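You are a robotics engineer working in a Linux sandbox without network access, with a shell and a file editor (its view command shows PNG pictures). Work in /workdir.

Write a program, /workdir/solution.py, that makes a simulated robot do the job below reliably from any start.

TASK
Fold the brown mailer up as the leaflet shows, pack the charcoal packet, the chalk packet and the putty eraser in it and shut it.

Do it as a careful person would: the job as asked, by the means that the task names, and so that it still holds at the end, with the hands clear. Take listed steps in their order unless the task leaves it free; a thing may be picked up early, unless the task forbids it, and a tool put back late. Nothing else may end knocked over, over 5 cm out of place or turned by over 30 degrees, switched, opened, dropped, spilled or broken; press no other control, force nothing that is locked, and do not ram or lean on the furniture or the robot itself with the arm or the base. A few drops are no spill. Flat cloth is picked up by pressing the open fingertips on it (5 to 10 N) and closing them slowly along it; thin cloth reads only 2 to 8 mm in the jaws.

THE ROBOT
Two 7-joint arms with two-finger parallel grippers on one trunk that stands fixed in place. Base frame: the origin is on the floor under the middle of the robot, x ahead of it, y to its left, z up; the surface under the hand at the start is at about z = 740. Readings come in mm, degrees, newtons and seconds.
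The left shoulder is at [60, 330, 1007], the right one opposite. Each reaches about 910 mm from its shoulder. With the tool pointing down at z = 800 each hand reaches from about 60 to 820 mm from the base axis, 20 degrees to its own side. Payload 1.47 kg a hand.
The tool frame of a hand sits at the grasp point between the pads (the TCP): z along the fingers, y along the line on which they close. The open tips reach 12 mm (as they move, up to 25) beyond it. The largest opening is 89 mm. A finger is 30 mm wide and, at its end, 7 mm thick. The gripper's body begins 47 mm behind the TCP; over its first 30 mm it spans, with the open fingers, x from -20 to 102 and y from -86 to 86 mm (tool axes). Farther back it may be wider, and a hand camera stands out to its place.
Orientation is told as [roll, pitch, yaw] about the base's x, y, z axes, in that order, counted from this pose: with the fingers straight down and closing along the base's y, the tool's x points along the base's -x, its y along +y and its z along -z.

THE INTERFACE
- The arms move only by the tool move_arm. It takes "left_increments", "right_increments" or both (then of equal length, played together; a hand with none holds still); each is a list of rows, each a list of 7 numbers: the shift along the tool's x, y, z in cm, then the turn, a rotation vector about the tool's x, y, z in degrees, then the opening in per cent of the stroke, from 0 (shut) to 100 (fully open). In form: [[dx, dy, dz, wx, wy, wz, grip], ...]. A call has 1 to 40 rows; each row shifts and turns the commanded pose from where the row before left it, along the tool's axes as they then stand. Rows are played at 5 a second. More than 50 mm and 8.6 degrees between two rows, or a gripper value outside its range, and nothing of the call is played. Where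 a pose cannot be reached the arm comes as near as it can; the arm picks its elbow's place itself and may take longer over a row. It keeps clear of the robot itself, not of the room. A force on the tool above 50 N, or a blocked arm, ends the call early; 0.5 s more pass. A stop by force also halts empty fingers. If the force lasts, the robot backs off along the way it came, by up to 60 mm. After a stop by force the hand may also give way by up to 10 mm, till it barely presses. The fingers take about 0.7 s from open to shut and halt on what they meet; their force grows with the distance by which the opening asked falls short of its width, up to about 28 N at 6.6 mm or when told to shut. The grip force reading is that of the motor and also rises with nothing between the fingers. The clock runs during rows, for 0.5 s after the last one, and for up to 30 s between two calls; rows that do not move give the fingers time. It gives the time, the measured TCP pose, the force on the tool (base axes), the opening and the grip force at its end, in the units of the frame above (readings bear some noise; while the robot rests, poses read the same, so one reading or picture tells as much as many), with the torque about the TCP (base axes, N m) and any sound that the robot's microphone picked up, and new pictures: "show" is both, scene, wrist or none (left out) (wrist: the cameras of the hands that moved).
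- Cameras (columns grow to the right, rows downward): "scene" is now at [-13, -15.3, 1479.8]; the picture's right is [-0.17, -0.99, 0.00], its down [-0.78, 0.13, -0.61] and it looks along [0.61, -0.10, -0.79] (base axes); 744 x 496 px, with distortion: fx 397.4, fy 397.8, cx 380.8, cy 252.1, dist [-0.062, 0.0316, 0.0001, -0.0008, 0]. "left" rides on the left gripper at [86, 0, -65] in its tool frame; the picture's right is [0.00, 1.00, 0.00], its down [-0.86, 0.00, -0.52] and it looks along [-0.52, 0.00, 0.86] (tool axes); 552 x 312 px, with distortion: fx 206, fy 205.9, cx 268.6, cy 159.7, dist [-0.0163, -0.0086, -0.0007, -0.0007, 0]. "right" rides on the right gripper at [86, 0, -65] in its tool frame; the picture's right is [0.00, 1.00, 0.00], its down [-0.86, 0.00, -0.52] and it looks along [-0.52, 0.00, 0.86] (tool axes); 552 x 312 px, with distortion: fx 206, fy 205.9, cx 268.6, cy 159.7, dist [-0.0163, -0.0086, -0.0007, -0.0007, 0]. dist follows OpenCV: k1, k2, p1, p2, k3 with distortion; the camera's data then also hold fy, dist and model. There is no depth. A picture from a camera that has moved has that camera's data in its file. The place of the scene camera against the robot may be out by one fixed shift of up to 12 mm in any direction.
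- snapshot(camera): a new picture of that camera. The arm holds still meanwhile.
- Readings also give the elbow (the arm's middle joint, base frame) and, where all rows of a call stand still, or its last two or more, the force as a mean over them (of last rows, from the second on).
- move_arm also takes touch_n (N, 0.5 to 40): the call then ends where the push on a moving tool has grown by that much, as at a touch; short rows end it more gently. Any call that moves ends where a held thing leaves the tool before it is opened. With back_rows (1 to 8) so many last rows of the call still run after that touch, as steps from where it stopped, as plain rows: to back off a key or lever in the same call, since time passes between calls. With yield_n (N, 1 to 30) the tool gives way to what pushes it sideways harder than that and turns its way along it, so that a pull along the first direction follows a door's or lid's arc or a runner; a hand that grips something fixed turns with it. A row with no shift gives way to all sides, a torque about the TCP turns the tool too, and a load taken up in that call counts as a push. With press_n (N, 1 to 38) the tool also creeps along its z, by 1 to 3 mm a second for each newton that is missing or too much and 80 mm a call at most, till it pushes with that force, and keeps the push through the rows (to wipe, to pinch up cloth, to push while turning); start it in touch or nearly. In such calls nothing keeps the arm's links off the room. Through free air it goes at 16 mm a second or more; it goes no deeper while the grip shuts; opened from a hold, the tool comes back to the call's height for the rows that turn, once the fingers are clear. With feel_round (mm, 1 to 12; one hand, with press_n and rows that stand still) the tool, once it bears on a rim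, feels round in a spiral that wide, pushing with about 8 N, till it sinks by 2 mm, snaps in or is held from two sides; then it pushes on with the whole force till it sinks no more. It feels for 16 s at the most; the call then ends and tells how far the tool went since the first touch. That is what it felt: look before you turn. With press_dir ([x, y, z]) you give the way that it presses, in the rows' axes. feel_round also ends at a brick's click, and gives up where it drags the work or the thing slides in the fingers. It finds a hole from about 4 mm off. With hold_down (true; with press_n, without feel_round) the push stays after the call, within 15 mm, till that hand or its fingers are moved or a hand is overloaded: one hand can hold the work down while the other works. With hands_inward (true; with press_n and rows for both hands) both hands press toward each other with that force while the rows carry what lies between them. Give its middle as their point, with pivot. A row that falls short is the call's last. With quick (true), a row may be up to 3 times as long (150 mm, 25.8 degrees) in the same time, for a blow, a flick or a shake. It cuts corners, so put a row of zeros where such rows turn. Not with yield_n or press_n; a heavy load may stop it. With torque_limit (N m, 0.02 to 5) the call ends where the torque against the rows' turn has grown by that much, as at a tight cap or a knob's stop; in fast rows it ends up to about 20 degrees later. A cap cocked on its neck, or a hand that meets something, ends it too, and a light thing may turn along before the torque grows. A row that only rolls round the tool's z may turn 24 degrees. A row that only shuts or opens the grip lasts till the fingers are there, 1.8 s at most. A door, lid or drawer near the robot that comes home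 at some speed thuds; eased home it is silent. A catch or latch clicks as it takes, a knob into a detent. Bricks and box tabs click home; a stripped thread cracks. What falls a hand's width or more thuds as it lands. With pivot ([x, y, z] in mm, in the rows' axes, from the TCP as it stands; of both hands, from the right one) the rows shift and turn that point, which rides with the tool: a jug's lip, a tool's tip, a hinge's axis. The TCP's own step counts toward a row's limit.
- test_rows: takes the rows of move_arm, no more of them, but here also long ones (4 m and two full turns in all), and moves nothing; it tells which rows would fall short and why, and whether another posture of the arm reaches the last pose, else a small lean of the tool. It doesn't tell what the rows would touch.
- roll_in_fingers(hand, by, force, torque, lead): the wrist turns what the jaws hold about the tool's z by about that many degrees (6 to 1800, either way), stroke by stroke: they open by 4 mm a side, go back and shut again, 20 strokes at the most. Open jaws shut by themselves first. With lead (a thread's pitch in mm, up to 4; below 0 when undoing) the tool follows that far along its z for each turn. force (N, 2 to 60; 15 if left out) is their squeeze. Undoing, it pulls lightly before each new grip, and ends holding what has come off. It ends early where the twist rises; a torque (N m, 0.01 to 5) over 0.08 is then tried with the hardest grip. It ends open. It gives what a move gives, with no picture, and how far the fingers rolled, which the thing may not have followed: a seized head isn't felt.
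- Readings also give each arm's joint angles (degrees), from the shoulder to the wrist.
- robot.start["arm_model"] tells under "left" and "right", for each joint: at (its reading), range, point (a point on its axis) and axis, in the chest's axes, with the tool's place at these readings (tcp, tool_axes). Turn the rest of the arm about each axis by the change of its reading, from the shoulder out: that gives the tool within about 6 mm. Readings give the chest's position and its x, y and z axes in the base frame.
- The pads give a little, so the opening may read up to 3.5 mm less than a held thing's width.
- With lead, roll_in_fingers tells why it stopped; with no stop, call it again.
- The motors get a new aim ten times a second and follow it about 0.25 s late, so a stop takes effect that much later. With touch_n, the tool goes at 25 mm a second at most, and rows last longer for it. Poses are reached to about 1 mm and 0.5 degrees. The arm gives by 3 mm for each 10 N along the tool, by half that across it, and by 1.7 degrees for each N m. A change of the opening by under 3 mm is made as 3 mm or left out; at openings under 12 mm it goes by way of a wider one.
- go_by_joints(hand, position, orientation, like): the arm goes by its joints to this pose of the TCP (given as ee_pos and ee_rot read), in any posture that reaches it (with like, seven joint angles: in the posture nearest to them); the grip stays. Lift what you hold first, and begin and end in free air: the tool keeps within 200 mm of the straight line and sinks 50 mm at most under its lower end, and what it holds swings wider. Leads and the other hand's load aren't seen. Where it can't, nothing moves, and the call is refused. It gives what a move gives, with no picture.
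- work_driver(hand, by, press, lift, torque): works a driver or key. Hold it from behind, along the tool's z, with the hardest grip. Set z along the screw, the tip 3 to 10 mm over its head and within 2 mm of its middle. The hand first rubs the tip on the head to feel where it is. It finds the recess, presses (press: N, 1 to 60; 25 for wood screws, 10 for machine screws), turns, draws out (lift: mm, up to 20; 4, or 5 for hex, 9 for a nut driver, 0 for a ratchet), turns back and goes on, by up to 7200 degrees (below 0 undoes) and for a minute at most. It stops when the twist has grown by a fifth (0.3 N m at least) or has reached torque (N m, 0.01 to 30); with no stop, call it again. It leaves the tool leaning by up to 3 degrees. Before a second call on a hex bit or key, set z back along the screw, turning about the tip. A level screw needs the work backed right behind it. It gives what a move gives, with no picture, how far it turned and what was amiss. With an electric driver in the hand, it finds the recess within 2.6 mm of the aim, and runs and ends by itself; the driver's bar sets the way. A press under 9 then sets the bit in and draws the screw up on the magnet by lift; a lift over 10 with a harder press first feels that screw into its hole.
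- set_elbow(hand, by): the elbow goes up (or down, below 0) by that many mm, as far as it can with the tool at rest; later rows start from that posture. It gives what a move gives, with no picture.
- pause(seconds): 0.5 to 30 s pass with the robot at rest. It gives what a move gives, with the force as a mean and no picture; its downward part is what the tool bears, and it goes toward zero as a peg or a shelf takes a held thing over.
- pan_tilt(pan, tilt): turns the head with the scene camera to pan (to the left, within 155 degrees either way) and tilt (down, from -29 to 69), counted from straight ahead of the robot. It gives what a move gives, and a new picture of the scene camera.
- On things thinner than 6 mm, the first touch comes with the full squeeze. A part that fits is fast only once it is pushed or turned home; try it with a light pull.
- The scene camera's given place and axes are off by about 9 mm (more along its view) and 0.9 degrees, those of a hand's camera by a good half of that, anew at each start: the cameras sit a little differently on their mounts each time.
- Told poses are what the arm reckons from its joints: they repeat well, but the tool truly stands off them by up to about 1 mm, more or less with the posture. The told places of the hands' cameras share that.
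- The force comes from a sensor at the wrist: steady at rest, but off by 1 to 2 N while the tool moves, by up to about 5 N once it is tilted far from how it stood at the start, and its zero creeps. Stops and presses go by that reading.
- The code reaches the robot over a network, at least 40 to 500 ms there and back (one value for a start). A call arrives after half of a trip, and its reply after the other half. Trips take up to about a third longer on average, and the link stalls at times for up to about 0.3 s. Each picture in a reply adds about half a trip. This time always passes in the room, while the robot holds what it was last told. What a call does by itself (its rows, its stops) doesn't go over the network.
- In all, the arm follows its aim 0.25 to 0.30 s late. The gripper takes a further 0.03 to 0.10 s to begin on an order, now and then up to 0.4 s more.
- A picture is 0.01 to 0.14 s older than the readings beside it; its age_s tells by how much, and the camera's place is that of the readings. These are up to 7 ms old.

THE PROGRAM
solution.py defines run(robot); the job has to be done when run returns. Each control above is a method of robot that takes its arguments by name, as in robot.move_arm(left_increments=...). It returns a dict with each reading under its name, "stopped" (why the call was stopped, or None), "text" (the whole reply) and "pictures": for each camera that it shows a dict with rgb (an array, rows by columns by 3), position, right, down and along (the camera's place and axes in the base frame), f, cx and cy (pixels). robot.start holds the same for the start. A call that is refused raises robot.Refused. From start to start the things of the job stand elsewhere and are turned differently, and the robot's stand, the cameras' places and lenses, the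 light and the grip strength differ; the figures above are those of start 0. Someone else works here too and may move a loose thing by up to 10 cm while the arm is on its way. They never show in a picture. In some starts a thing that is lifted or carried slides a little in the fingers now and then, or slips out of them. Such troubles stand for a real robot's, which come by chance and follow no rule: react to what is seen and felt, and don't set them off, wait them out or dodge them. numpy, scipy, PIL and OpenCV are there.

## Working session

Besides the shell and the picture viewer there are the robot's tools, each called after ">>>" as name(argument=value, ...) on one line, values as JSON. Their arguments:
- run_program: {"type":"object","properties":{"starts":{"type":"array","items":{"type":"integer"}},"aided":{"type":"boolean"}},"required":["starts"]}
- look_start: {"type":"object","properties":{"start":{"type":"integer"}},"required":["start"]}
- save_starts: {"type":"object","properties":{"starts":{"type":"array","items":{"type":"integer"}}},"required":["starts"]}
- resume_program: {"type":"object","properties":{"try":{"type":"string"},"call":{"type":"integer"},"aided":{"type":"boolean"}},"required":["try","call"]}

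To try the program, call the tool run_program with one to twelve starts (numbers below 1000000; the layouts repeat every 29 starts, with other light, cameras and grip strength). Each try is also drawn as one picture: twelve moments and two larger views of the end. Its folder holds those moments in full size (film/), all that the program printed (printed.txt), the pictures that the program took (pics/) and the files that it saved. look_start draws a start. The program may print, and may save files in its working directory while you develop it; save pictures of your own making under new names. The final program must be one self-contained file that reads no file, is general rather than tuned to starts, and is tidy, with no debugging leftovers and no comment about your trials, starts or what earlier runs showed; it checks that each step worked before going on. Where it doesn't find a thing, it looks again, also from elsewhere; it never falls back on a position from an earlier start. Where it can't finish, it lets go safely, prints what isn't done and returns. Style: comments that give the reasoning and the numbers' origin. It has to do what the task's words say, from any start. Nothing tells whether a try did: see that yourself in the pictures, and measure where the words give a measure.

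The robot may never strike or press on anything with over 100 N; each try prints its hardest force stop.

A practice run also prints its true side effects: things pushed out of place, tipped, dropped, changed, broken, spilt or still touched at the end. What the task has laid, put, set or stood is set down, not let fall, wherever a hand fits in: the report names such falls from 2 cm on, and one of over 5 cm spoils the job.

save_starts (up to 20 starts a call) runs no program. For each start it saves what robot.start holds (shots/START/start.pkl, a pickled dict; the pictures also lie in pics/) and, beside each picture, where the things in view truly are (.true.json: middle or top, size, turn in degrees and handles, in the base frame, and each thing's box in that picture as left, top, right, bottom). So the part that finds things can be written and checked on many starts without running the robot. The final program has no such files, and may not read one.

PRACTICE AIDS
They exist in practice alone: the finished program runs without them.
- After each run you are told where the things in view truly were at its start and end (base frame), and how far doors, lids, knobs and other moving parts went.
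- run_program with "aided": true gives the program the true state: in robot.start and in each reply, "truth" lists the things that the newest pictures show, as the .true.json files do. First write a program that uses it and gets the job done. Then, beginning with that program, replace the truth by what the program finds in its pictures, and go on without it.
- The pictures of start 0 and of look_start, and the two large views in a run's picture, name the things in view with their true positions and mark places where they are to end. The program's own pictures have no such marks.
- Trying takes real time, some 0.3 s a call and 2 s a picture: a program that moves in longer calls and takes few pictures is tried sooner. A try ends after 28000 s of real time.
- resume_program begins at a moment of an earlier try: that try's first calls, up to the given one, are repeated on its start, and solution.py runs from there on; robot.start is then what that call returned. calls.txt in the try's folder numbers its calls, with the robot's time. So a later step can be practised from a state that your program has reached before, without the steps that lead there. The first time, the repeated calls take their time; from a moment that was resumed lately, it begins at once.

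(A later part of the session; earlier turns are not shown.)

```bash
cd /workdir && cat src/6_pack* src/7_shut* src/8_run*
```

```text
# -------------------------------------------------------------------- packing
#
# Side by side, the goods would leave no room for the gripper's knuckles, which
# stand 45 mm out from each pad. So they are stacked in the middle, 48 mm high.

# size: along the pads, between the pads, height. colour: as View gives it.
# v, heading: where it goes in the box. The hand has to lean forward, off the upright
# lid: by a tilt against the good where the pads allow that, else by a roll with it.
Good = namedtuple('Good', 'name size colour v heading tilt roll')
GOODS = (Good('chalk packet', (85, 50, 16), (0.84, -0.12), 2, -90, 12, 0),
         Good('putty eraser', (38, 52, 16), (-0.15, 0.44), -9, -90, 12, 0),
         Good('charcoal packet', (135, 42, 16), (0.2, 0.09), -8, 180, 0, 7))
CHARCOAL = GOODS[2]
BACKDROP = ((0, 0), (0.35, -0.15), (0.5, -0.4))  # table; card and board; the board's rails
BOARD = 9.  # how thick the board under the goods is
CORNERS = np.array([(x, y, z) for x in (-.5, .5) for y in (-.5, .5) for z in (-.5, .5)])

Block = namedtuple('Block', 'centre axes')


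def corners_of(good, block):
    return block.centre + (CORNERS * good.size) @ block.axes.T


def inside_box(cell, point):
    return (np.abs(cell.mailer.from_base(point)) < (85, 50, 74)).all()


def hull(view, points):
    return cv2.convexHull(view.project(points).astype(np.float32))[:, 0]


def likeness(cell, view, good):
    """From 1 where a pixel has this good's colour to -1 where it has another; 0 if it is hidden."""
    def distance(colour):
        return np.hypot(view.red - colour[0], view.blue - colour[1])

    others = [*BACKDROP, *(other.colour for other in GOODS if other is not good)]
    margin = np.min([distance(colour) for colour in others], axis=0) - distance(good.colour)
    score = np.clip(margin / 0.1, -1, 1).astype(np.float32)
    if good is CHARCOAL:  # white has the same hue; the packet is darker than the table
        green = view.rgb[..., 1]
        score = np.minimum(score, np.clip((1.15 - green / np.median(green[view.table])) / 0.2, -1, 1))
    # Closed over the print; blur against the brighter board takes a pixel off the rim.
    score = cv2.erode(cv2.dilate(score, disc(4)), disc(3))
    fingers = [hull(view, finger) for hand in cell.hands.values() for finger in hand.fingers()]
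    score[cv2.dilate(fill(score.shape, fingers), disc(2)) > 0] = 0
    return score


def search_good(cell, view, good):
    """The place on the table at which a patch of the good's size and colour stands out most."""
    room, height = cell.room, good.size[2]
    patch = Chart((0, 0, 0), np.full(2, 90), room.chart.pitch)
    evidence = sample(likeness(cell, view, good), view.project(room.chart.points + UP * (BOARD + height)))
    best, best_score = None, -np.inf
    for yaw in range(0, 180, 10):
        outline = corners_of(good, Block(0, rz(yaw)))[[0, 2, 6, 4]]
        inside = fill(patch.points.shape[:2], [patch.cells(outline)])
        ring = cv2.dilate(inside, disc(3)) - inside
        scores = cv2.filter2D(evidence, -1, inside / inside.sum() - ring / ring.sum())
        _, score, _, (column, row) = cv2.minMaxLoc(scores, (room.from_edge > 0).astype(np.uint8))
        if score > best_score:
            best, best_score = Block(room.chart.points[row, column] + UP * (BOARD + height / 2), rz(yaw)), score
    return best


def fit_good(cell, view, good, guess, free):
    """Move the guess till its silhouette holds most of the good's colour. free numbers
    what may change: 0 to 2 the shifts along its own axes, 3 to 5 the turns about them.
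    Gives None if the silhouette is not mostly of that colour in the end."""
    score = likeness(cell, view, good)
    if inside_box(cell, guess.centre):  # the walls may hide a part of it
        walls = [view.project(face) for face, name in zip(cell.mailer.faces()[::2], PANELS)
                 if name in ('front', ('outer', RIGHT), ('outer', LEFT))]
        score[(fill(score.shape, walls) > 0) & (score < 0)] = 0
    running = np.cumsum(score, 1)

    def moved(values):
        change = np.zeros(6)
        change[list(free)] = values
        return Block(guess.centre + guess.axes @ change[:3],
                     guess.axes @ Rotation.from_rotvec(change[3:], degrees=True).as_matrix())

    def content(values):
        """By Green's theorem, a sum over an area is that of the rows' running sums along its rim."""
        corners = hull(view, corners_of(good, moved(values)))
        sides = np.roll(corners, -1, 0) - corners
        rim = corners[:, None] + sides[:, None] * np.linspace(0.01, 0.99, 50)[:, None] - (0.5, 0)
        rim[..., 0] = rim[..., 0].clip(0, running.shape[1] - 1)
        return sample(running, rim).mean(1) @ sides[:, 1]

    values = np.zeros(len(free))
    for spread in (8, 3):
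        simplex = values + spread * np.vstack([np.zeros(len(free)), np.eye(len(free))])
        values = minimize(lambda v: -content(v), values, method='Nelder-Mead',
                          options=dict(initial_simplex=simplex, xatol=0.1, fatol=np.inf)).x
    block = moved(values)
    area = cv2.contourArea(hull(view, corners_of(good, block)))
    return block if content(values) > 0.4 * area and np.abs(values).max() < 45 else None


def see_good(cell, good, camera):
    """Where the good lies, or None. Only the near camera tells its height, by its size."""
    view = cell.view(camera)
    return fit_good(cell, view, good, search_good(cell, view, good),
                    (0, 1, 5) if camera == 'scene' else (0, 1, 2, 5))


def find_good(cell, good):
    """Look for it from where the hand is, then with the hand out of the way, then over the table."""
    hand = cell.hands[RIGHT]
    for spot in (None, (380, -420), (520, -250), (400, -60)):
        if spot:
            hand.swing(Pose(np.array([*spot, TABLE + 260]), TOOL_DOWN, WIDE))
        block = see_good(cell, good, 'scene') or see_good(cell, good, 'right')
        if block:
            return block
    raise Trouble(f'the {good.name} is not to be seen')


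def straddle(good, block, height, slack=0.):
    """The pose in which the fingers stand round the block, slack mm wider than it,
    with their lowest corner this high over its foot."""
    axes, opening = block.axes @ lean(0, good.tilt, 0), good.size[1] + slack
    tip = block.centre + UP * (height - good.size[2] / 2 + 12 * np.sin(np.radians(good.tilt)))
    return Pose(tip - axes[:, 2] * tip_reach(opening), axes, opening)


def turned_like(block, other):
    """A block looks the same after half a turn: give it the heading nearer to the other's."""
    return block if block.axes[:, 0] @ other.axes[:, 0] > 0 else Block(block.centre, block.axes @ rz(180))


def berth(cell, good):
    """The good in its place on the stack."""
    below = sum(other.size[2] for other in GOODS[:GOODS.index(good)])
    return Block(cell.mailer.to_base((0, good.v, CARD + below + good.size[2] / 2)),
                 rz(cell.mailer.yaw + good.heading))


def aloft(cell, good, u=0., w=95.):
    """The good carried with its foot at the height w, well before the lid."""
    return Block(cell.mailer.to_base((u, -35, w + good.size[2] / 2)),
                 rz(cell.mailer.yaw) @ rx(good.roll) @ rz(good.heading))


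def lies_right(cell, good, block):
    """Under the next good's middle, and clear of where the wings and the tuck come down."""
    u, v, _ = cell.mailer.from_base(corners_of(good, block)).T
    return (np.linalg.norm((block.centre - berth(cell, good).centre)[:2]) < 14
            and np.abs(u).max() < 74 and v.min() > -45)


def pick_up(cell, good, block, slack):
    """Gives where the good lay."""
    hand = cell.hands[RIGHT]

    def path(block):
        return [straddle(good, block, 110, 20), straddle(good, block, 0),
                straddle(good, aloft(cell, good), 0), straddle(good, berth(cell, good), 0)]

    if inside_box(cell, block.centre):
        block, heights = turned_like(block, berth(cell, good)), (80,)
        hand.prepare(*path(berth(cell, good)))
        hand.go(straddle(good, aloft(cell, good, w=160), 0, 20), straddle(good, aloft(cell, good), 0, 20))
    else:
        block, heights = min((block, Block(block.centre, block.axes @ rz(180))),
                             key=lambda option: hand.effort(path(option))), (110, 45)
        hand.prepare(*path(block))
        hand.go(straddle(good, block, 170, 20))
    # It may be moved while the hand comes, so it is looked at again from each height.
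    for height in (*heights, None):
        seen = see_good(cell, good, 'right')
        if not seen or not height and np.linalg.norm((seen.centre - block.centre)[:2]) > 12:
            raise Trouble(f'the {good.name} has moved')
        block = turned_like(seen, block)
        if height:
            hand.go(straddle(good, block, height, 20))
    hand.go(straddle(good, block, heights[-1] - 15, slack), step=10)
    hand.go(straddle(good, block, -10, slack), step=4, touch_n=4)
    if hand.measured().position[2] > straddle(good, block, 9, slack).position[2]:
        raise Trouble(f'the fingers do not get down beside the {good.name}')
    hand.go(hand.shifted((0, 0, 1.5 + 0.15 * slack)))  # closing lengthens the fingers
    # 3 mm under its width the pads hold it firmly, and do not crush it.
    if not abs(hand.grip(good.size[1] - 3) - good.size[1]) < 3.5:
        raise Trouble(f'the {good.name} is not between the fingers')
    return block


def set_down(cell, good, origin):
    hand = cell.hands[RIGHT]

    def carry(*way):
        hand.go(*way, step=25, holding=True)

    def holding_at(block, height=0.):
        return straddle(good, block, height + 2, -3)

    # It stays low over the table as long as may be, so that a slip does no harm.
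    if cell.mailer.from_base(origin.centre)[0] > 200:
        carry(holding_at(origin, 28), holding_at(aloft(cell, good, 230, 37)))
        look(cell)
    for attempt in range(3):
        carry(hand.shifted((0, 0, 100 - hand.tip()[2])), holding_at(aloft(cell, good)))
        # It may have slid or swung between the pads.
        held = fit_good(cell, cell.view('right'), good, aloft(cell, good), (0, 1, 2, 4))
        if not held:
            raise Trouble(f'the {good.name} has slipped out')
        hangs = hand.tip()[2] - cell.mailer.from_base(corners_of(good, held))[:, 2].min()
        u, v, w = cell.mailer.from_base(berth(cell, good).centre) - UP * good.size[2] / 2
        shift = (u, v, 98) - cell.mailer.from_base(held.centre)
        hand.go(hand.shifted(shift), step=8, holding=True)
        hand.go(hand.shifted((0, 0, w - 110)), step=4, touch_n=4, holding=True)
        if hand.tip()[2] - hangs < w + 8:
            hand.grip(good.size[1] + 6)
            return
    carry(hand.shifted((0, 0, 100 - hand.tip()[2])), holding_at(origin, 100), holding_at(origin, 15))
    hand.go(holding_at(origin, -10), step=4, touch_n=4, holding=True)
    raise Trouble(f'the {good.name} does not go into the box')


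def pack_good(cell, good):
    hand = cell.hands[RIGHT]
    block = None
    for slack in (9, 9, 5, 12, 5, 9):  # a neighbour may lie close, or the good askew
        try:
            block = block or find_good(cell, good)
            if not lies_right(cell, good, block):
                set_down(cell, good, pick_up(cell, good, block, slack))
        except Trouble as trouble:
            print(f'{trouble}; trying again')
            hand.sync()
            hand.grip(good.size[1] + 6)
        hand.go(hand.shifted((0, 0, max(100 - hand.tip()[2], 0))), step=15)
        block = None
        if inside_box(cell, cell.mailer.to_base(hand.tip() * (1, 1, 0))):
            block = fit_good(cell, cell.view('right'), good, berth(cell, good), (0, 1, 5))
            hand.withdraw((0, -35, 50), (200, -35, 70))
        else:
            hand.withdraw((0, 0, 70))
        if block and lies_right(cell, good, block):
            return
    raise Trouble(f'the {good.name} is not in its place in the box')


def pack(cell):
    for good in GOODS:
        pack_good(cell, good)


# ------------------------------------------------------------------- shutting

def fold_tuck(cell, hand):
    """Pinch the tuck from the side and roll the wrist with it about its crease."""
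    def at(angle, opening=0., back=0.):
        angles = {**cell.mailer.angles, 'lid': 2 * (angle > 0), 'tuck': angle}
        axes = rx(angle + angles['lid']) @ ry(78) @ down(0)
        return hand.pose(on(angles, 'tuck', 56, 266, CARD / 2) - axes[:, 2] * back, axes, opening)

    hand.prepare(at(0, 40, 90), at(0), at(45), at(90), at(132))
    hand.go(at(0, 40, 90))
    hand.go(at(0, 40), step=15)
    if not 1 < hand.grip(0) < 6:
        raise Trouble('the fingers have missed the tuck')
    hand.go(*map(at, range(6, 133, 6)), step=8)
    cell.wait(20)
    hand.go(*map(at, range(126, 77, -6)), step=8)
    hand.grip(24)
    hand.withdraw((80, 0, 15))
    gauge(cell, 'tuck', range(0, 121, 4))


def fold_wing(cell, hand):
    """The shut fingers push the wing round from behind. It has to rest a little past
    square, to pass inside the side wall; the lid gives way under the push."""
    def at(angle, along=40., off=1.):
        lid = np.interp(angle, (0, 20, 90, 160), (0, 6, 0, -7))
        tip = on({**cell.mailer.angles, ('wing', 1): angle, 'lid': lid}, ('wing', 1), 82 + along, 160, -off)
        azimuth = np.interp(angle, (0, 160), (12, -45))
        corner = (np.interp(angle, (20, 70), (0, 11)), -np.interp(angle, (90, 150), (5, 2)), 0)
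        return hand.pose(tip, lean(azimuth, 50, azimuth + 180), 0, corner)

    def outside():
        return hand.shifted((0, 0, 40), at(0, 110, 26))

    hand.prepare(outside(), at(0), at(80), at(154))
    hand.go(outside(), at(0, 40, 21), step=20)
    hand.go(*map(at, range(0, 155, 7)), step=8)
    cell.wait(10)
    hand.go(*map(at, range(140, 79, -12)), at(80, off=70), step=12)
    hand.withdraw((60, 0, 60))
    gauge(cell, ('wing', hand.side), range(94, -1, -4))


def fold_lid_flaps(cell):
    right, left = cell.hands[RIGHT], cell.hands[LEFT]
    pinch_side_wall(cell, right, -16, 56, 25)
    fold_tuck(cell, left)
    fold_wing(cell, left)
    leave_wall(right)
    pinch_side_wall(cell, left, -16, 56, 25)
    fold_wing(cell, right)
    leave_wall(left)


def shut_lid(cell):
    """One open hand rides on the lid and the tuck like a saddle. It keeps the tuck
    bent in while it brings the lid down, so that the tuck passes inside the front wall."""
    hand = cell.hands[LEFT]

    def saddle(lid, tuck, tilt, along):
        angles = {**cell.mailer.angles, 'lid': lid, 'tuck': tuck}
        front = on(angles, 'tuck', 0, 224 + along)
        rot, shift = panel_frames(angles)['lid']
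        across = rx(tilt)[:, 1]
        opening = (shift - front) @ rot[:, 2] / (across @ rot[:, 2])
        return hand.pose(front + across * opening / 2, rx(tilt) @ down(0), opening)

    def rear_finger(lid, opening, tilt, off=0.):
        tip = on({**cell.mailer.angles, 'lid': lid}, 'lid', 0, 199.5, -off)
        return hand.pose(tip, rx(tilt) @ down(0), opening, (0, -opening / 2, 0))

    def over(shift, opening):
        return hand.shifted(shift, saddle(0, 78, 0, 46))._replace(opening=opening)

    def fingertip(w):
        return hand.pose((0, -33, w), rx(12) @ down(0))

    hand.prepare(over((120, 0, 110), 70), over((0, 0, 60), 70), saddle(52, 116, 25, 42), fingertip(72))
    hand.go(over((120, 0, 110), 70))
    look(cell)
    hand.go(over((0, 0, 110), 70), over((0, 0, 60), 70), over((0, 6, 12), 62), saddle(0, 90, 0, 46), step=15)
    hand.go(*(saddle(*place) for place in ((0, 116, 0, 48), (15, 116, 10, 46), (30, 116, 18, 44),
                                           (42, 116, 22, 42), (52, 116, 25, 40), (60, 114, 28, 34))), step=4)
    hand.go(*(rear_finger(*place) for place in ((64, 75, 26), (72, 85, 20), (80, 88, 15), (88, 88, 12))), step=3)
    hand.go(rear_finger(88, 88, 12, 60), step=8)
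    cell.mailer.angles.update(lid=80, tuck=90)
    hand.go(fingertip(140))
    look(cell, {'lid': 6})
    hand.go(fingertip(110), step=10)
    hand.go(fingertip(70), step=3, touch_n=8)
    hand.withdraw((0, 0, 60))
    gauge(cell, 'lid', range(90, -1, -3))


# -------------------------------------------------------------------- the job

STEPS = ((survey, 'laying the blank square'),
         (fold_front_wall, 'the front wall'),
         (fold_back_wall, 'the back wall'),
         (make_room, 'making room'),
         (fold_left_ears, 'the left ears'),
         (fold_right_end, 'the right end'),
         (fold_left_end, 'the left end'),
         (pack, 'packing the goods'),
         (fold_lid_flaps, 'the tuck and the wings'),
         (shut_lid, 'shutting the lid'))


def let_go(cell):
    """Free both hands from whatever they press or pinch, and lift them clear."""
    for hand in cell.hands.values():
        hand.sync()
        hand.go(*[hand.aim._replace(opening=max(hand.aim.opening, 24))] * 3, strict=False)
        hand.go(hand.shifted((0, 0, 120)) if cell.mailer else hand.aim, step=15, strict=False)


def run(robot):
    cell = Cell(robot)
    for number, (step, _) in enumerate(STEPS):
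        try:
            step(cell)
        except (Trouble, robot.Refused) as trouble:
            let_go(cell)
            print(f'Stopped: {trouble}. Not done: {", ".join(what for _, what in STEPS[number:])}.')
            return
    print('The mailer is folded, packed and shut.')
```

```bash
cd /workdir && cat runs/075_start6/log.txt | tail -40; ls runs/075_start6 runs/075_start6/film; tail -15 runs/075_start17/log.txt; grep -n -B12 -A12 "again" runs/075_start9/log.txt | cut -c1-260
```

```text
[29] look n244 s0.20  |  d[ 0.  -0.6] -0.1
[36] look n262 s0.20  |  d[-0.2 -0.7] -0.3
[43] look n272 s0.17  |  d[-0.5 -0.7] -0.0
== survey done at call 47 t=89s real=127s
[56] look n278 s0.23  |  d[-1.1 -0.6] 0.0
[67] look n205 s0.32  | F19 d[-0.5  0.4] 0.1
[79] look n219 s0.30  | B15 F20 d[-0.5 -0.1] -0.2
[82] held r[ 30.1 -19.   40.7]F[-0.9 -1.8  1.6] l[-9.1 40.3 12.9]F[-1.8  1.7 23.5] B15 F135 d[-0.4  0.3] -0.2
[87] look n305 s0.27 F~75 | B15 F80 d[-0.4  0.8] -0.2
== fold_front_wall done at call 91 t=195s real=279s
[102] look n253 s0.71 F~75 B~8 | B15 F80 Rt-4 Ri3 d[-1.  -2.6] -0.2
[106] held r[190.9  -7.1   6.9]F[-1.1  0.4 19.3] l[ 55.  -93.  135.4]F[-1.9  1.1  1. ] F80 Rt-4 Ri4 d[0.6 6.7] -3.6
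[118] LOOK FAILED B13 F80 Rt-4 Ri4 d[0.6 6.6] -3.6
[119] TROUBLE the mailer is not where or as it should be @ look:693 < look:1603 < fold_back_wall:1004 r[190.9  -7.1   6.9]F[-0.8  0.5 19.4] l[248.8  16.  190.3]F[-1.9  1.   1.1] B13 F80 Rt-4 Ri4 d[0.6 6.6] -3.6
runs/075_start6:
calls.txt
film
film.png
log.txt
pics
printed.txt
solution.py
state_fold_front_wall.pkl
state_survey.pkl

runs/075_start6/film:
00_0s.png
01_12s.png
02_30s.png
03_51s.png
04_73s.png
05_96s.png
06_108s.png
07_144s.png
08_180s.png
09_211s.png
10_258s.png
11_263s.png
[331] fit charc (0, 1, 2, 5) err[-0.5 -0.9  0.2] 0.6 pitch0.0/0 [352.2 -61.   17.2]
[339] look n201 s0.47  | F89 Ro90 Rt82 Ri97 Rbe90 Lo90 Lt94 Li86 Lw6 d[ 0.2 -0.8] -0.0
[341] fit charc (0, 1, 2, 4) err[-18.5 228.2  58.1] 0.8 pitch-0.5/7 [  1.8 -33.  103.1]
[346] fit charc (0, 1, 5) err[  4.  230.6  -2. ] 0.7 pitch0.0/7 [  1.6 -10.3  43. ]
== pack done at call 348 t=615s real=1013s
[355] look n285 s0.44  | B89 F89 L-3 Ro90 Rt82 Ri97 Rbe90 Lt94 Lw6 d[0.  0.9] -0.2
[366] held r[ 90.  -15.6  56.7]F[-1.1  2.   0.8] l[ 55.6  21.1 144.8]F[-3.2 -0.7 -0.3] F89 T133 Ro90 Rt82 Ri98 Rbe90 Lo90 Lt94 Li86 Lw-7 d[-0.4  1.7] -0.1
[373] gauge T=80 | B89 F89 T80 Ro90 Rt82 Ri98 Rbe90 Lo90 Lt94 Li86 d[0.4 0.6] 0.0
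[380] held r[ 90.9 -15.7  56.3]F[ 1.4  1.8 -0.5] l[ 53.4  34.2 104.1]F[ 0.3 -0.5 -0.2] B89 F90 L-4 T79 Ro90 Rt82 Ri98 Rfe90 Lo90 Lt94 Li86 Lw158 d[1.  2.3] -0.8
[386] gauge Lw=94 | B89 F90 L-2 T79 Ro90 Rt82 Ri98 Rfe90 Lo90 Lt94 Li86 Lw94 d[0.7 1.1] -0.4
[396] look n392 s0.43  | B89 F90 L-2 T79 Ro90 Rt82 Ri98 Rfe90 Lo90 Lt94 Li86 Lw94 d[-0.4  0.5] -0.6
[405] held r[ 54.   34.1 102.2]F[2.  0.8 0.1] l[ 89.8 -15.1  56.6]F[0.7 1.4 0.3] B89 F90 L-3 T79 Ro90 Rt82 Ri98 Rw158 Lo90 Lt94 Li86 Lw94 d[-0.4  2. ] 0.4
[411] gauge Rw=94 | B89 F90 L-2 T79 Ro90 Rt82 Ri98 Rw94 Lo90 Lt94 Li86 Lw94 d[0.5 1. ] 0.2
   >413 move left hand out of reach, approached as far as the arm can: row 5 (row 5: the arm would meet the robot's body; short by 5.0 mm and 0.0 degrees)
[414] TROUBLE a pose was out of reach @ move:658 < go:542 < withdraw:576 < leave_wall:1165 < fold_lid_flaps:1487 r[244.2 -66.7 190.2]F[0.8 1.4 0.5] l[119.2 -43.2 125.1]F[0.1 0.3 0.4] B89 F90 L-2 T79 Ro90 Rt82 Ri98 Rw94 Lo90 Lt93 Li87 Lfe90 Lw94 d[0.5 1. ] 0.2
28-[204] look n254 s0.23  | B85 F90 Lbe90 Lfe90 d[-1.1  0.6] -0.0
29-[208] held r[ 72.1 -21.9  46. ]F[-0.2 -0.1  0.2] l[91.   4.7  9.1]F[ 1.3 -0.6  1.6] B85 F89 Rbe82 Rfe143 Lbe90 Lfe90 d[-1.  -0.7] -0.8
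30-[218] look n325 s0.30  | B85 F90 Ro17 Rt8 Ri7 Lbe90 Lfe90 d[0.5 0.1] 0.1
31-   >222 move heard: click
32-== fold_right_end done at call 229 t=460s real=824s
33-[235] look n376 s0.38  | F90 Ro90 Rt83 Ri96 Rbe89 Rfe90 d[0.7 1.1] 0.3
34-[246] look n249 s0.37 Lo~21 Li~-1 | B88 F90 Ro90 Rt84 Ri97 Rbe90 Lo16 Lt8 Li7 d[ 0.4 -0.4] 0.4
35-   >250 move heard: click
36-== fold_left_end done at call 257 t=512s real=915s
37-[258] fit chalk (0, 1, 5) err[ 13.7 -15.8   0. ] -82.4 pitch0.0/0 [396.7  47.9  17. ]
38-[263] fit chalk (0, 1, 2, 5) err[-0.7  0.1  3.1] 0.5 pitch0.0/0 [379.9  34.7  20.1]
39-   >264 move right hand out of reach, approached as far as the arm can: row 8 (row 8: joint 7 at its end (1 is at the shoulder); short by 4.0 mm and 5.0 degrees)
40:a pose was out of reach; trying again
41-[269] fit chalk (0, 1, 5) err[-0.9  1.   0. ] 1.2 pitch0.0/0 [378.9  34.6  17. ]
42-[274] fit chalk (0, 1, 2, 5) err[0.7 1.3 4.5] 0.6 pitch0.0/0 [378.7  36.2  21.5]
43-[276] fit chalk (0, 1, 2, 5) err[0.6 0.8 3.2] 0.1 pitch0.0/0 [379.2  36.1  20.2]
44-[278] fit chalk (0, 1, 2, 5) err[ 0.2  0.1 -0.2] 0.3 pitch0.0/0 [379.9  35.7  16.8]
45-[286] look n303 s0.43  | F89 Ro90 Rt83 Ri96 Lo90 Lt87 Li92 Lfe90 d[0.1 0.7] -0.2
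46-[288] fit chalk (0, 1, 2, 4) err[-18.9 228.1  57.2] 0.5 pitch0.3/1 [ -0.1 -38.1 102.2]
47-[293] fit chalk (0, 1, 5) err[ 21.6 230.8 -34. ] 1.1 pitch0.0/1 [ 0.3  2.5 11. ]
48-[296] fit putty (0, 1, 5) None None
49-[297] fit putty (0, 1, 2, 5) err[11.4 -4.9 -8.9] -57.8 pitch0.0/0 [403.9 125.2   8.1]
50-[302] fit putty (0, 1, 2, 5) err[-0.1 -0.4  0.3] -0.2 pitch0.0/0 [398.5 114.   17.3]
51-[304] fit putty (0, 1, 2, 5) err[ 0.4 -0.3 -1.1] 0.2 pitch0.0/0 [398.5 114.5  15.9]
52-[306] fit putty (0, 1, 2, 5) err[-48.1  17.2  -0.3] 2.1 pitch0.0/0 [377.2  67.6  16.7]
53:the putty eraser has moved; trying again
54-[311] fit putty (0, 1, 5) None None
55-[312] fit putty (0, 1, 2, 5) err[ 5.1 -4.1 -6.5] 0.0 pitch0.0/0 [376.9  60.7  10.5]
56-[317] fit putty (0, 1, 2, 5) err[-0.1  0.4  0.1] 0.6 pitch0.0/0 [372.1  55.9  17.1]
57-[319] fit putty (0, 1, 2, 5) err[-0.1  0.5 -0.7] 0.5 pitch0.0/0 [372.   55.9  16.3]
58-[321] fit putty (0, 1, 2, 5) err[ 0.5 -0.  -1.4] -0.5 pitch0.0/0 [372.6  56.5  15.6]
59-[329] look n307 s0.38  | F89 Ro90 Rt83 Ri96 Rbe90 Lo90 Lt87 Li92 d[0.2 1. ] -0.1
60-[331] fit putty (0, 1, 2, 4) err[-18. 230.  57.] -0.6 pitch-0.1/0 [  0.3 -37.2 103. ]
61-[336] fit putty (0, 1, 5) err[ 10.2 232.6 -19. ] -0.5 pitch0.0/0 [-0.2 -8.9 27. ]
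62-[339] fit charc (0, 1, 5) err[ 0.8 -0.2  0. ] -0.9 pitch0.0/0 [357.7 -47.9  17. ]
63-[344] fit charc (0, 1, 2, 5) err[0.4 0.6 5.5] -0.0 pitch0.0/0 [356.9 -48.2  22.5]
64-[346] fit charc (0, 1, 2, 5) err[0.8 2.2 5.6] -0.0 pitch0.0/0 [355.3 -47.8  22.6]
65-[348] fit charc (0, 1, 2, 5) err[ 0.2 -1.   0.7] -0.3 pitch0.0/0 [358.4 -48.6  17.7]
```

```bash
cd /workdir; cat dev/load.py
```

```text
import glob,pickle,json,numpy as np
np.set_printoptions(precision=1,suppress=True,linewidth=200)
for f in sorted(glob.glob('/workdir/src/*.py')): exec(compile(open(f).read(),f,'exec'))
def shot(s):
    T={}
    for c in ['scene','left','right']:
        for t in json.load(open(f'/workdir/shots/{s}/pics/000_{c}.true.json'))['things']: T[t['name']]=t
    return pickle.load(open(f'/workdir/shots/{s}/start.pkl','rb')),T
def pic(path):
    d=json.load(open(path.replace('.png','.json'))); d={k:(np.array(v) if isinstance(v,list) else v) for k,v in d.items()}; d['rgb']=cv2.imread(path)[...,::-1]; return d
import os
def state(run,tag):
    d=pickle.load(open(f'/workdir/runs/{run}/state_{tag}.pkl','rb')); return d['errors'],Mailer(*d['mailer'])
def pics(run): return sorted((f for f in os.listdir(f'/workdir/runs/{run}/pics') if f.endswith('.png')),key=lambda f:int(f.split('_')[0]))
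def vw(run,f,errors): return View(pic(f'/workdir/runs/{run}/pics/{f}'),errors[f.split('_')[1][:-4]])
def overlay(view,m,size=(552,368),zoom=True):
    im=np.ascontiguousarray(view.picture['rgb'][...,::-1]); k=3; im=cv2.resize(im,None,fx=k,fy=k,interpolation=cv2.INTER_CUBIC)
    for f in m.faces()[::2]: cv2.polylines(im,[np.round((view.project(f)+.5)*k).astype(np.int32)],True,(0,255,255),1,cv2.LINE_AA)
    if zoom and im.shape[1]>2000:
        c=view.project([m.to_base((0,0,70))])[0]*k; im=cv2.getRectSubPix(im,(900,600),(float(c[0]),float(c[1])))
    return cv2.resize(im,size,interpolation=cv2.INTER_AREA)
```

View /workdir/runs/075_start6/film.png

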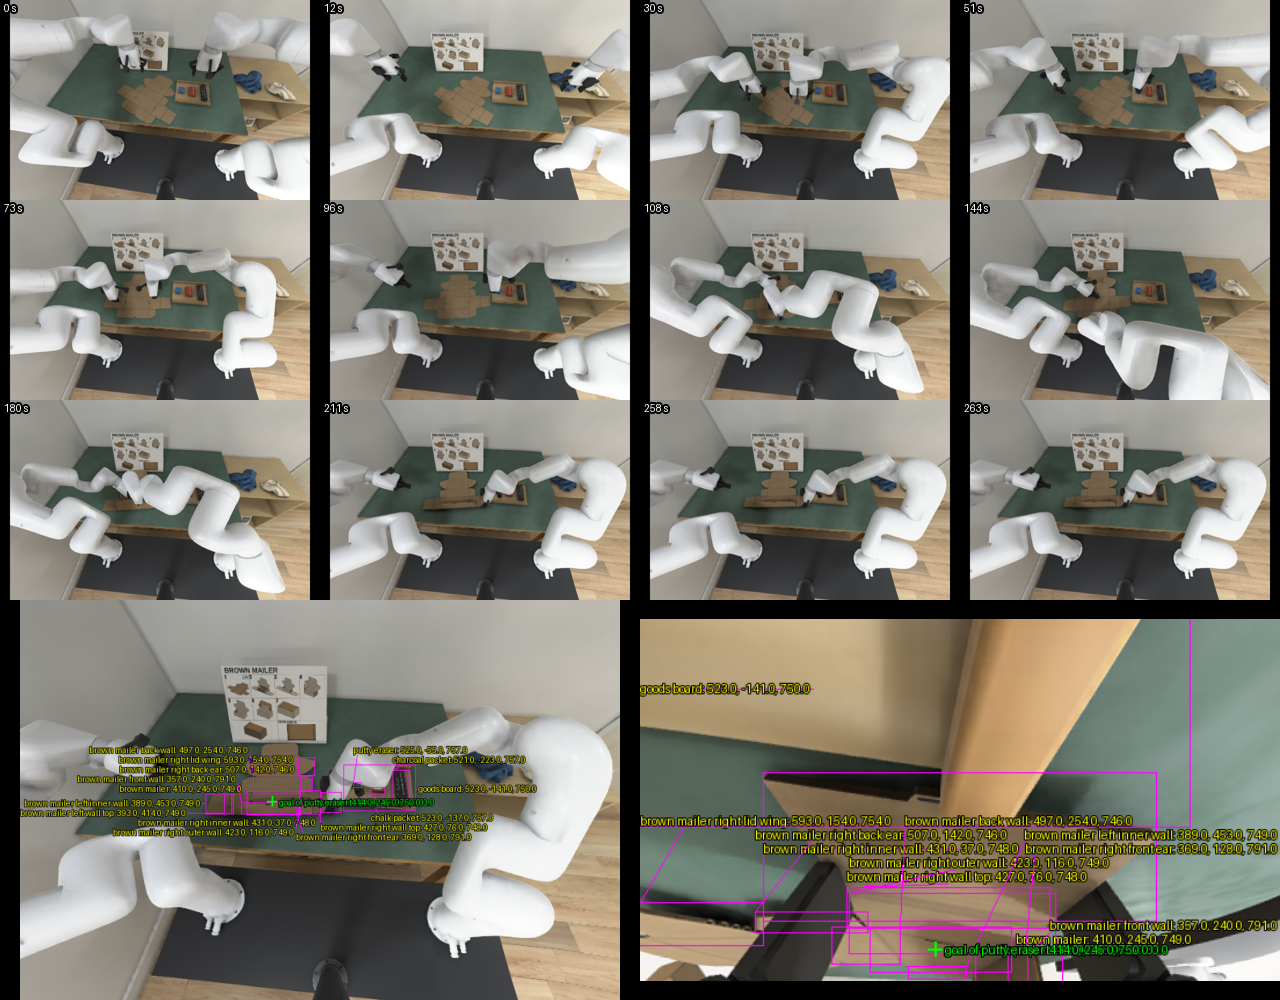

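```bash
cd /workdir && ls runs/075_start6/pics | tail -40 | grep png | tr '\n' ' '; sed -n 80,110p runs/075_start6/calls.txt | cut -c1-200
```

```text
095_right.png 096_left.png 101_scene.png 104_scene.png 105_right.png 106_left.png 121_scene.png 122_right.png 123_left.png 129_scene.png 133_scene.png 134_right.png 135_left.png 136_scene.png 137_right.png 138_left.png 139_scene.png 140_right.png 141_left.png 142_scene.png 80 154.3 s move_arm
81 180.1 s pause
82 180.3 s snapshot
83 183.8 s move_arm
84 187.0 s move_arm
85 187.2 s snapshot
86 187.6 s snapshot
87 188.0 s snapshot
88 189.8 s move_arm
89 191.9 s move_arm
90 193.7 s move_arm
91 195.2 s move_arm
92 198.0 s move_arm
93 202.6 s go_by_joints
94 202.9 s test_rows
95 204.5 s go_by_joints
96 204.8 s test_rows
97 207.1 s move_arm
98 209.1 s move_arm
99 210.7 s move_arm
100 210.9 s snapshot
101 211.3 s snapshot
102 211.7 s snapshot
103 217.5 s move_arm
104 223.7 s move_arm
105 249.4 s pause
106 249.7 s snapshot
107 253.8 s move_arm
108 255.7 s move_arm
109 258.1 s move_arm
110 258.3 s snapshot
```

```bash
cd /workdir && for s in 23 15; do grep -B6 -A8 "again" runs/075_start$s/log.txt | cut -c1-200; echo; done; grep -h gauge runs/075_*/log.txt | cut -c1-120 | awk '{print $3, $5,$6,$7,$8}' | sort | head -40 | column -c 200
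```

```text
== fold_left_end done at call 269 t=565s real=948s
[270] fit chalk (0, 1, 5) err[-0.   0.3  0. ] 0.0 pitch0.0/0 [385.9 -59.5  17. ]
[275] fit chalk (0, 1, 2, 5) err[-0.4  0.1  0. ] 0.2 pitch0.0/0 [386.1 -59.9  17. ]
[277] fit chalk (0, 1, 2, 5) err[-0.3 -0.1 -1.2] 0.1 pitch0.0/0 [386.4 -59.8  15.8]
[279] fit chalk (0, 1, 2, 5) err[-0.5 -0.4 -1.1] -0.2 pitch0.0/0 [386.7 -60.   15.9]
   >284 move stopped in row 5 (right hand): the held thing left the tool; the commanded pose is now the measured one
stopped in row 5 (right hand): the held thing left the tool; the commanded pose is now the measured one; trying again
[289] fit chalk (0, 1, 5) err[0.6 0.5 0. ] -0.0 pitch0.0/0 [384.8 -58.8  17. ]
[294] fit chalk (0, 1, 2, 5) err[-0.5  0.2  1.9] -0.0 pitch0.0/0 [385.  -59.9  18.9]
[296] fit chalk (0, 1, 2, 5) err[-0.6  0.3  1.9] -0.4 pitch0.0/0 [384.9 -60.1  18.9]
[298] fit chalk (0, 1, 2, 5) err[ 0.7  0.2 -0.9] -0.1 pitch0.0/0 [385.  -58.8  16.1]
[306] look n320 s0.33  | F90 Ro90 Rt84 Ri95 Lo90 Lt89 Li90 Lfe90 d[-0.8  1.4] -0.2
[308] fit chalk (0, 1, 2, 4) err[ -5.5 227.1  58.1] 0.7 pitch-0.3/0 [ -0.9 -35.5  98.1]
[313] fit chalk (0, 1, 5) err[ 33.1 226.8 -29. ] 1.6 pitch0.0/0 [ 0.5  3.  11. ]
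[316] fit putty (0, 1, 5) err[0.6 0.7 0. ] 1.8 pitch0.0/0 [299.9 -61.4  17. ]

== fold_left_end done at call 265 t=533s real=930s
[266] fit chalk (0, 1, 5) err[-1.3  1.4  0. ] -0.1 pitch0.0/0 [370.8 106.3  17. ]
[271] fit chalk (0, 1, 2, 5) err[ 0.1 -0.3  2.7] 0.3 pitch0.0/0 [372.4 107.6  19.7]
[273] fit chalk (0, 1, 2, 5) err[ 0.  -0.1  0.7] 0.3 pitch0.0/0 [372.3 107.6  17.7]
[275] fit chalk (0, 1, 2, 5) err[ 0.9 -0.  -1.4] 0.4 pitch0.0/0 [372.3 108.5  15.6]
   >280 move stopped in row 5 (right hand): the held thing left the tool; the commanded pose is now the measured one
stopped in row 5 (right hand): the held thing left the tool; the commanded pose is now the measured one; trying again
[285] fit chalk (0, 1, 5) err[-1.6  2.   0. ] 1.1 pitch0.0/0 [368.1 103.   17. ]
[290] fit chalk (0, 1, 2, 5) err[-0.6  0.1  1.9] 0.0 pitch0.0/0 [370.  104.   18.9]
[292] fit chalk (0, 1, 2, 5) err[-0.2  0.3 -0.1] 0.1 pitch0.0/0 [369.8 104.4  16.9]
[294] fit chalk (0, 1, 2, 5) err[ 0.4  0.5 -0.7] -0.2 pitch0.0/0 [369.7 105.1  16.3]
[302] look n308 s0.43  | F89 Ro90 Rt83 Ri97 Lo90 Lt86 Li93 Lfe90 d[-0.2  1.2] 0.0
[304] fit chalk (0, 1, 2, 4) err[ -6.8 228.   56.6] 0.8 pitch0.1/0 [ -0.7 -35.7 101.6]
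[309] fit chalk (0, 1, 5) err[ 32.3 228.4 -34. ] 1.0 pitch0.0/0 [ 0.1  3.4 11. ]
[312] fit putty (0, 1, 5) None None
bash: column: command not found
```

```bash
cd /workdir && cat runs/075_start13/log.txt | cut -c1-200 | grep -v "fit " 
```

```text
[29] look n260 s0.20  |  d[-0.7  0. ] -0.2
[36] look n253 s0.19  |  d[-0.6  0.2] -0.3
[43] look n254 s0.22  |  d[-0.4  0.2] -0.2
== survey done at call 47 t=81s real=122s
[56] look n233 s0.29  |  d[-0.8  0.8] -0.1
[67] look n180 s0.26  | F18 d[0.1 0.6] -0.1
[80] look n204 s0.25  | B15 F19 d[0.2 0.3] -0.3
[83] held r[ 30.7 -19.   40.9]F[ 0.4 -0.9  2.5] l[-11.9  40.2  12.3]F[ 2.  -1.6 24.2] B15 F134 d[0.2 0.7] -0.0
[88] look n331 s0.24 F~75 | B15 F79 d[-0.5  0.5] -0.1
== fold_front_wall done at call 92 t=185s real=271s
[103] look n410 s0.21  | B14 F79 d[-0.5  0.3] -0.0
[107] held r[190.9  -3.2   6.3]F[-1.3  0.8 20.9] l[ 55.4 -94.  134.7]F[0.4 0.4 1.6] F79 L9 Rbe-2 d[-0.3 -0.3] -0.2
[113] look n342 s0.27  | B78 F79 d[-0.4 -0.1] -0.2
== fold_back_wall done at call 116 t=250s real=379s
[125] look n272 s0.28 F~82 B~78 |  d[-0.6  0.4] -0.0
[132] look n269 s0.23 F~80 B~76 |  d[-0.2  0.4] -0.0
== make_room done at call 136 t=275s real=418s
[142] look n284 s0.27  | B75 F79 d[0.1 0.4] -0.1
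[152] look n255 s0.29  | B75 F79 d[0.1 0.1] 0.1
[156] held r[30.  -0.9 11.4]F[ 1.2 -0.7 30. ] l[68.1 27.9 35.7]F[ 1.4 -0.3  1.3] B70 F79 Lbe138 d[0.1 0. ] 0.1
[164] look n274 s0.29  | B68 F79 Lbe81 d[0.6 0.5] -0.0
[168] held r[30.4 -0.6 11.4]F[ 1.3 -0.6 29.9] l[ 72.  -31.1  51. ]F[0.8 0.3 0.3] B68 F72 Lbe81 Lfe139 d[0.6 0.4] 0.1
== fold_left_ears done at call 173 t=344s real=539s
[180] look n364 s0.26  | B68 F70 Lbe81 Lfe82 d[ 0.1 -0.1] -0.2
[188] look n300 s0.33  | B77 F81 Lbe87 Lfe87 d[-0.4 -0.3] 0.1
[195] look n350 s0.29  | B84 F88 Lbe89 Lfe88 d[-0.8  0.4] -0.1
[201] look n250 s0.31  | B84 F88 Lbe89 Lfe89 d[-1.  -0.2] -0.1
[205] held r[68.3 22.3 30.8]F[ 0.6 -1.   0.3] l[91.8  4.8  8.9]F[1.3 0.8 4.6] B85 F88 Rbe140 Lbe90 Lfe89 d[-1.2  0.4] 0.7
[213] look n298 s0.26  | B85 F89 Lbe89 Lfe89 d[-1.1  0.2] -0.0
[217] held r[ 71.8 -23.4  47.3]F[1.5 0.4 0.6] l[91.7  6.2  8.9]F[1.  0.3 4.6] B85 F88 Rbe83 Rfe147 Lbe89 Lfe89 d[-0.5  0.3] -0.4
[227] look n338 s0.31  | B84 F88 Ro17 Rt8 Ri7 Lbe89 Lfe89 d[0.3 0.2] -0.2
   >231 move heard: click
== fold_right_end done at call 238 t=465s real=800s
[244] look n379 s0.45  | F89 Ro90 Rt84 Ri96 Rbe89 Rfe90 d[-0.8  0.1] 0.2
[255] look n241 s0.35 Li~2 | B88 F89 Ro90 Rt84 Ri96 Rbe90 Rfe90 Lo17 Lt8 Li7 d[-1.7 -0.3] -0.1
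   >259 move heard: click
== fold_left_end done at call 266 t=525s real=902s
[285] look n283 s0.36  | F89 Ro90 Rt84 Ri96 Lo90 Lt89 Li90 Lfe90 d[-0.9  0.8] -0.1
[313] look n294 s0.33  | F89 Ro90 Rt84 Ri96 Rbe90 Lo90 Lt89 Li90 d[-1.   0.8] 0.0
[340] look n241 s0.44  | F89 Ro90 Rt84 Ri96 Rbe90 Lo90 Lt89 Li90 d[-0.9  0.9] 0.3
== pack done at call 349 t=640s real=1035s
[356] look n294 s0.45  | F89 L-2 Ro90 Rt84 Ri96 Rbe90 Rfe90 Lt89 d[-1.   0.1] 0.2
[367] held r[ 90.3 -15.8  55.9]F[-2.   1.2  1.6] l[ 54.8  20.1 145. ]F[-1.3 -1.1  1.4] F89 L3 T132 Ro90 Rt84 Ri97 Rbe90 Rfe90 Lt89 Lw-7 d[-0.  1.] -0.5
[374] gauge T=80 | B89 F89 T79 Ro90 Rt84 Ri97 Rbe90 Rfe90 Lt89 d[0.8 0.8] -0.4
[381] held r[ 91.2 -15.5  55.5]F[1.  1.2 1. ] l[ 52.4  33.3 104.1]F[ 1.1 -0.6  0.3] B89 F90 L-2 T78 Ro90 Rt83 Ri97 Rfe90 Lo90 Lt89 Li90 Lw159 d[1.3 1.8] -0.5
[387] gauge Lw=94 | B89 F90 T78 Ro90 Rt83 Ri97 Rfe90 Lo90 Lt89 Li90 Lw95 d[0.7 0.7] -0.2
[397] look n428 s0.42  | B89 F90 T78 Ro90 Rt83 Ri96 Rfe90 Lo90 Lt89 Li90 Lw95 d[-0.4  0.2] -0.3
[406] held r[ 53.3  33.8 103.6]F[ 0.8 -1.1  1.5] l[ 91.3 -15.3  56.3]F[1.1 1.5 0. ] B89 F90 L-2 T78 Ro90 Rt83 Ri96 Rw156 Lo90 Lt89 Li92 Lfe90 Lw95 d[-1.4  2.8] 0.7
[412] gauge Rw=94 | B89 F90 T78 Ro90 Rt83 Ri96 Rw93 Lo90 Lt89 Li92 Lfe90 Lw94 d[-0.8  1.9] 0.1
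== fold_lid_flaps done at call 415 t=783s real=1318s
[422] look n459 s0.46  | B89 T78 Ro90 Rt83 Ri96 Rw93 Lo90 Lt88 Li91 Lfe90 Lw94 d[-0.4 -0.3] -0.1
[430] look n442 s0.39 L~87 | B91 F89 L70 T104 Ro90 Rt83 Ri96 Rw93 Lo90 Lt88 Li91 Lw94 d[-0.9  2. ] 0.0
[437] gauge L=90 | B91 F89 L91 T88 Ro90 Rt83 Rw93 Lo90 Lt88 Li91 Lw94 d[-0.9  2. ] 0.0
== shut_lid done at call 437 t=822s real=1378s
```

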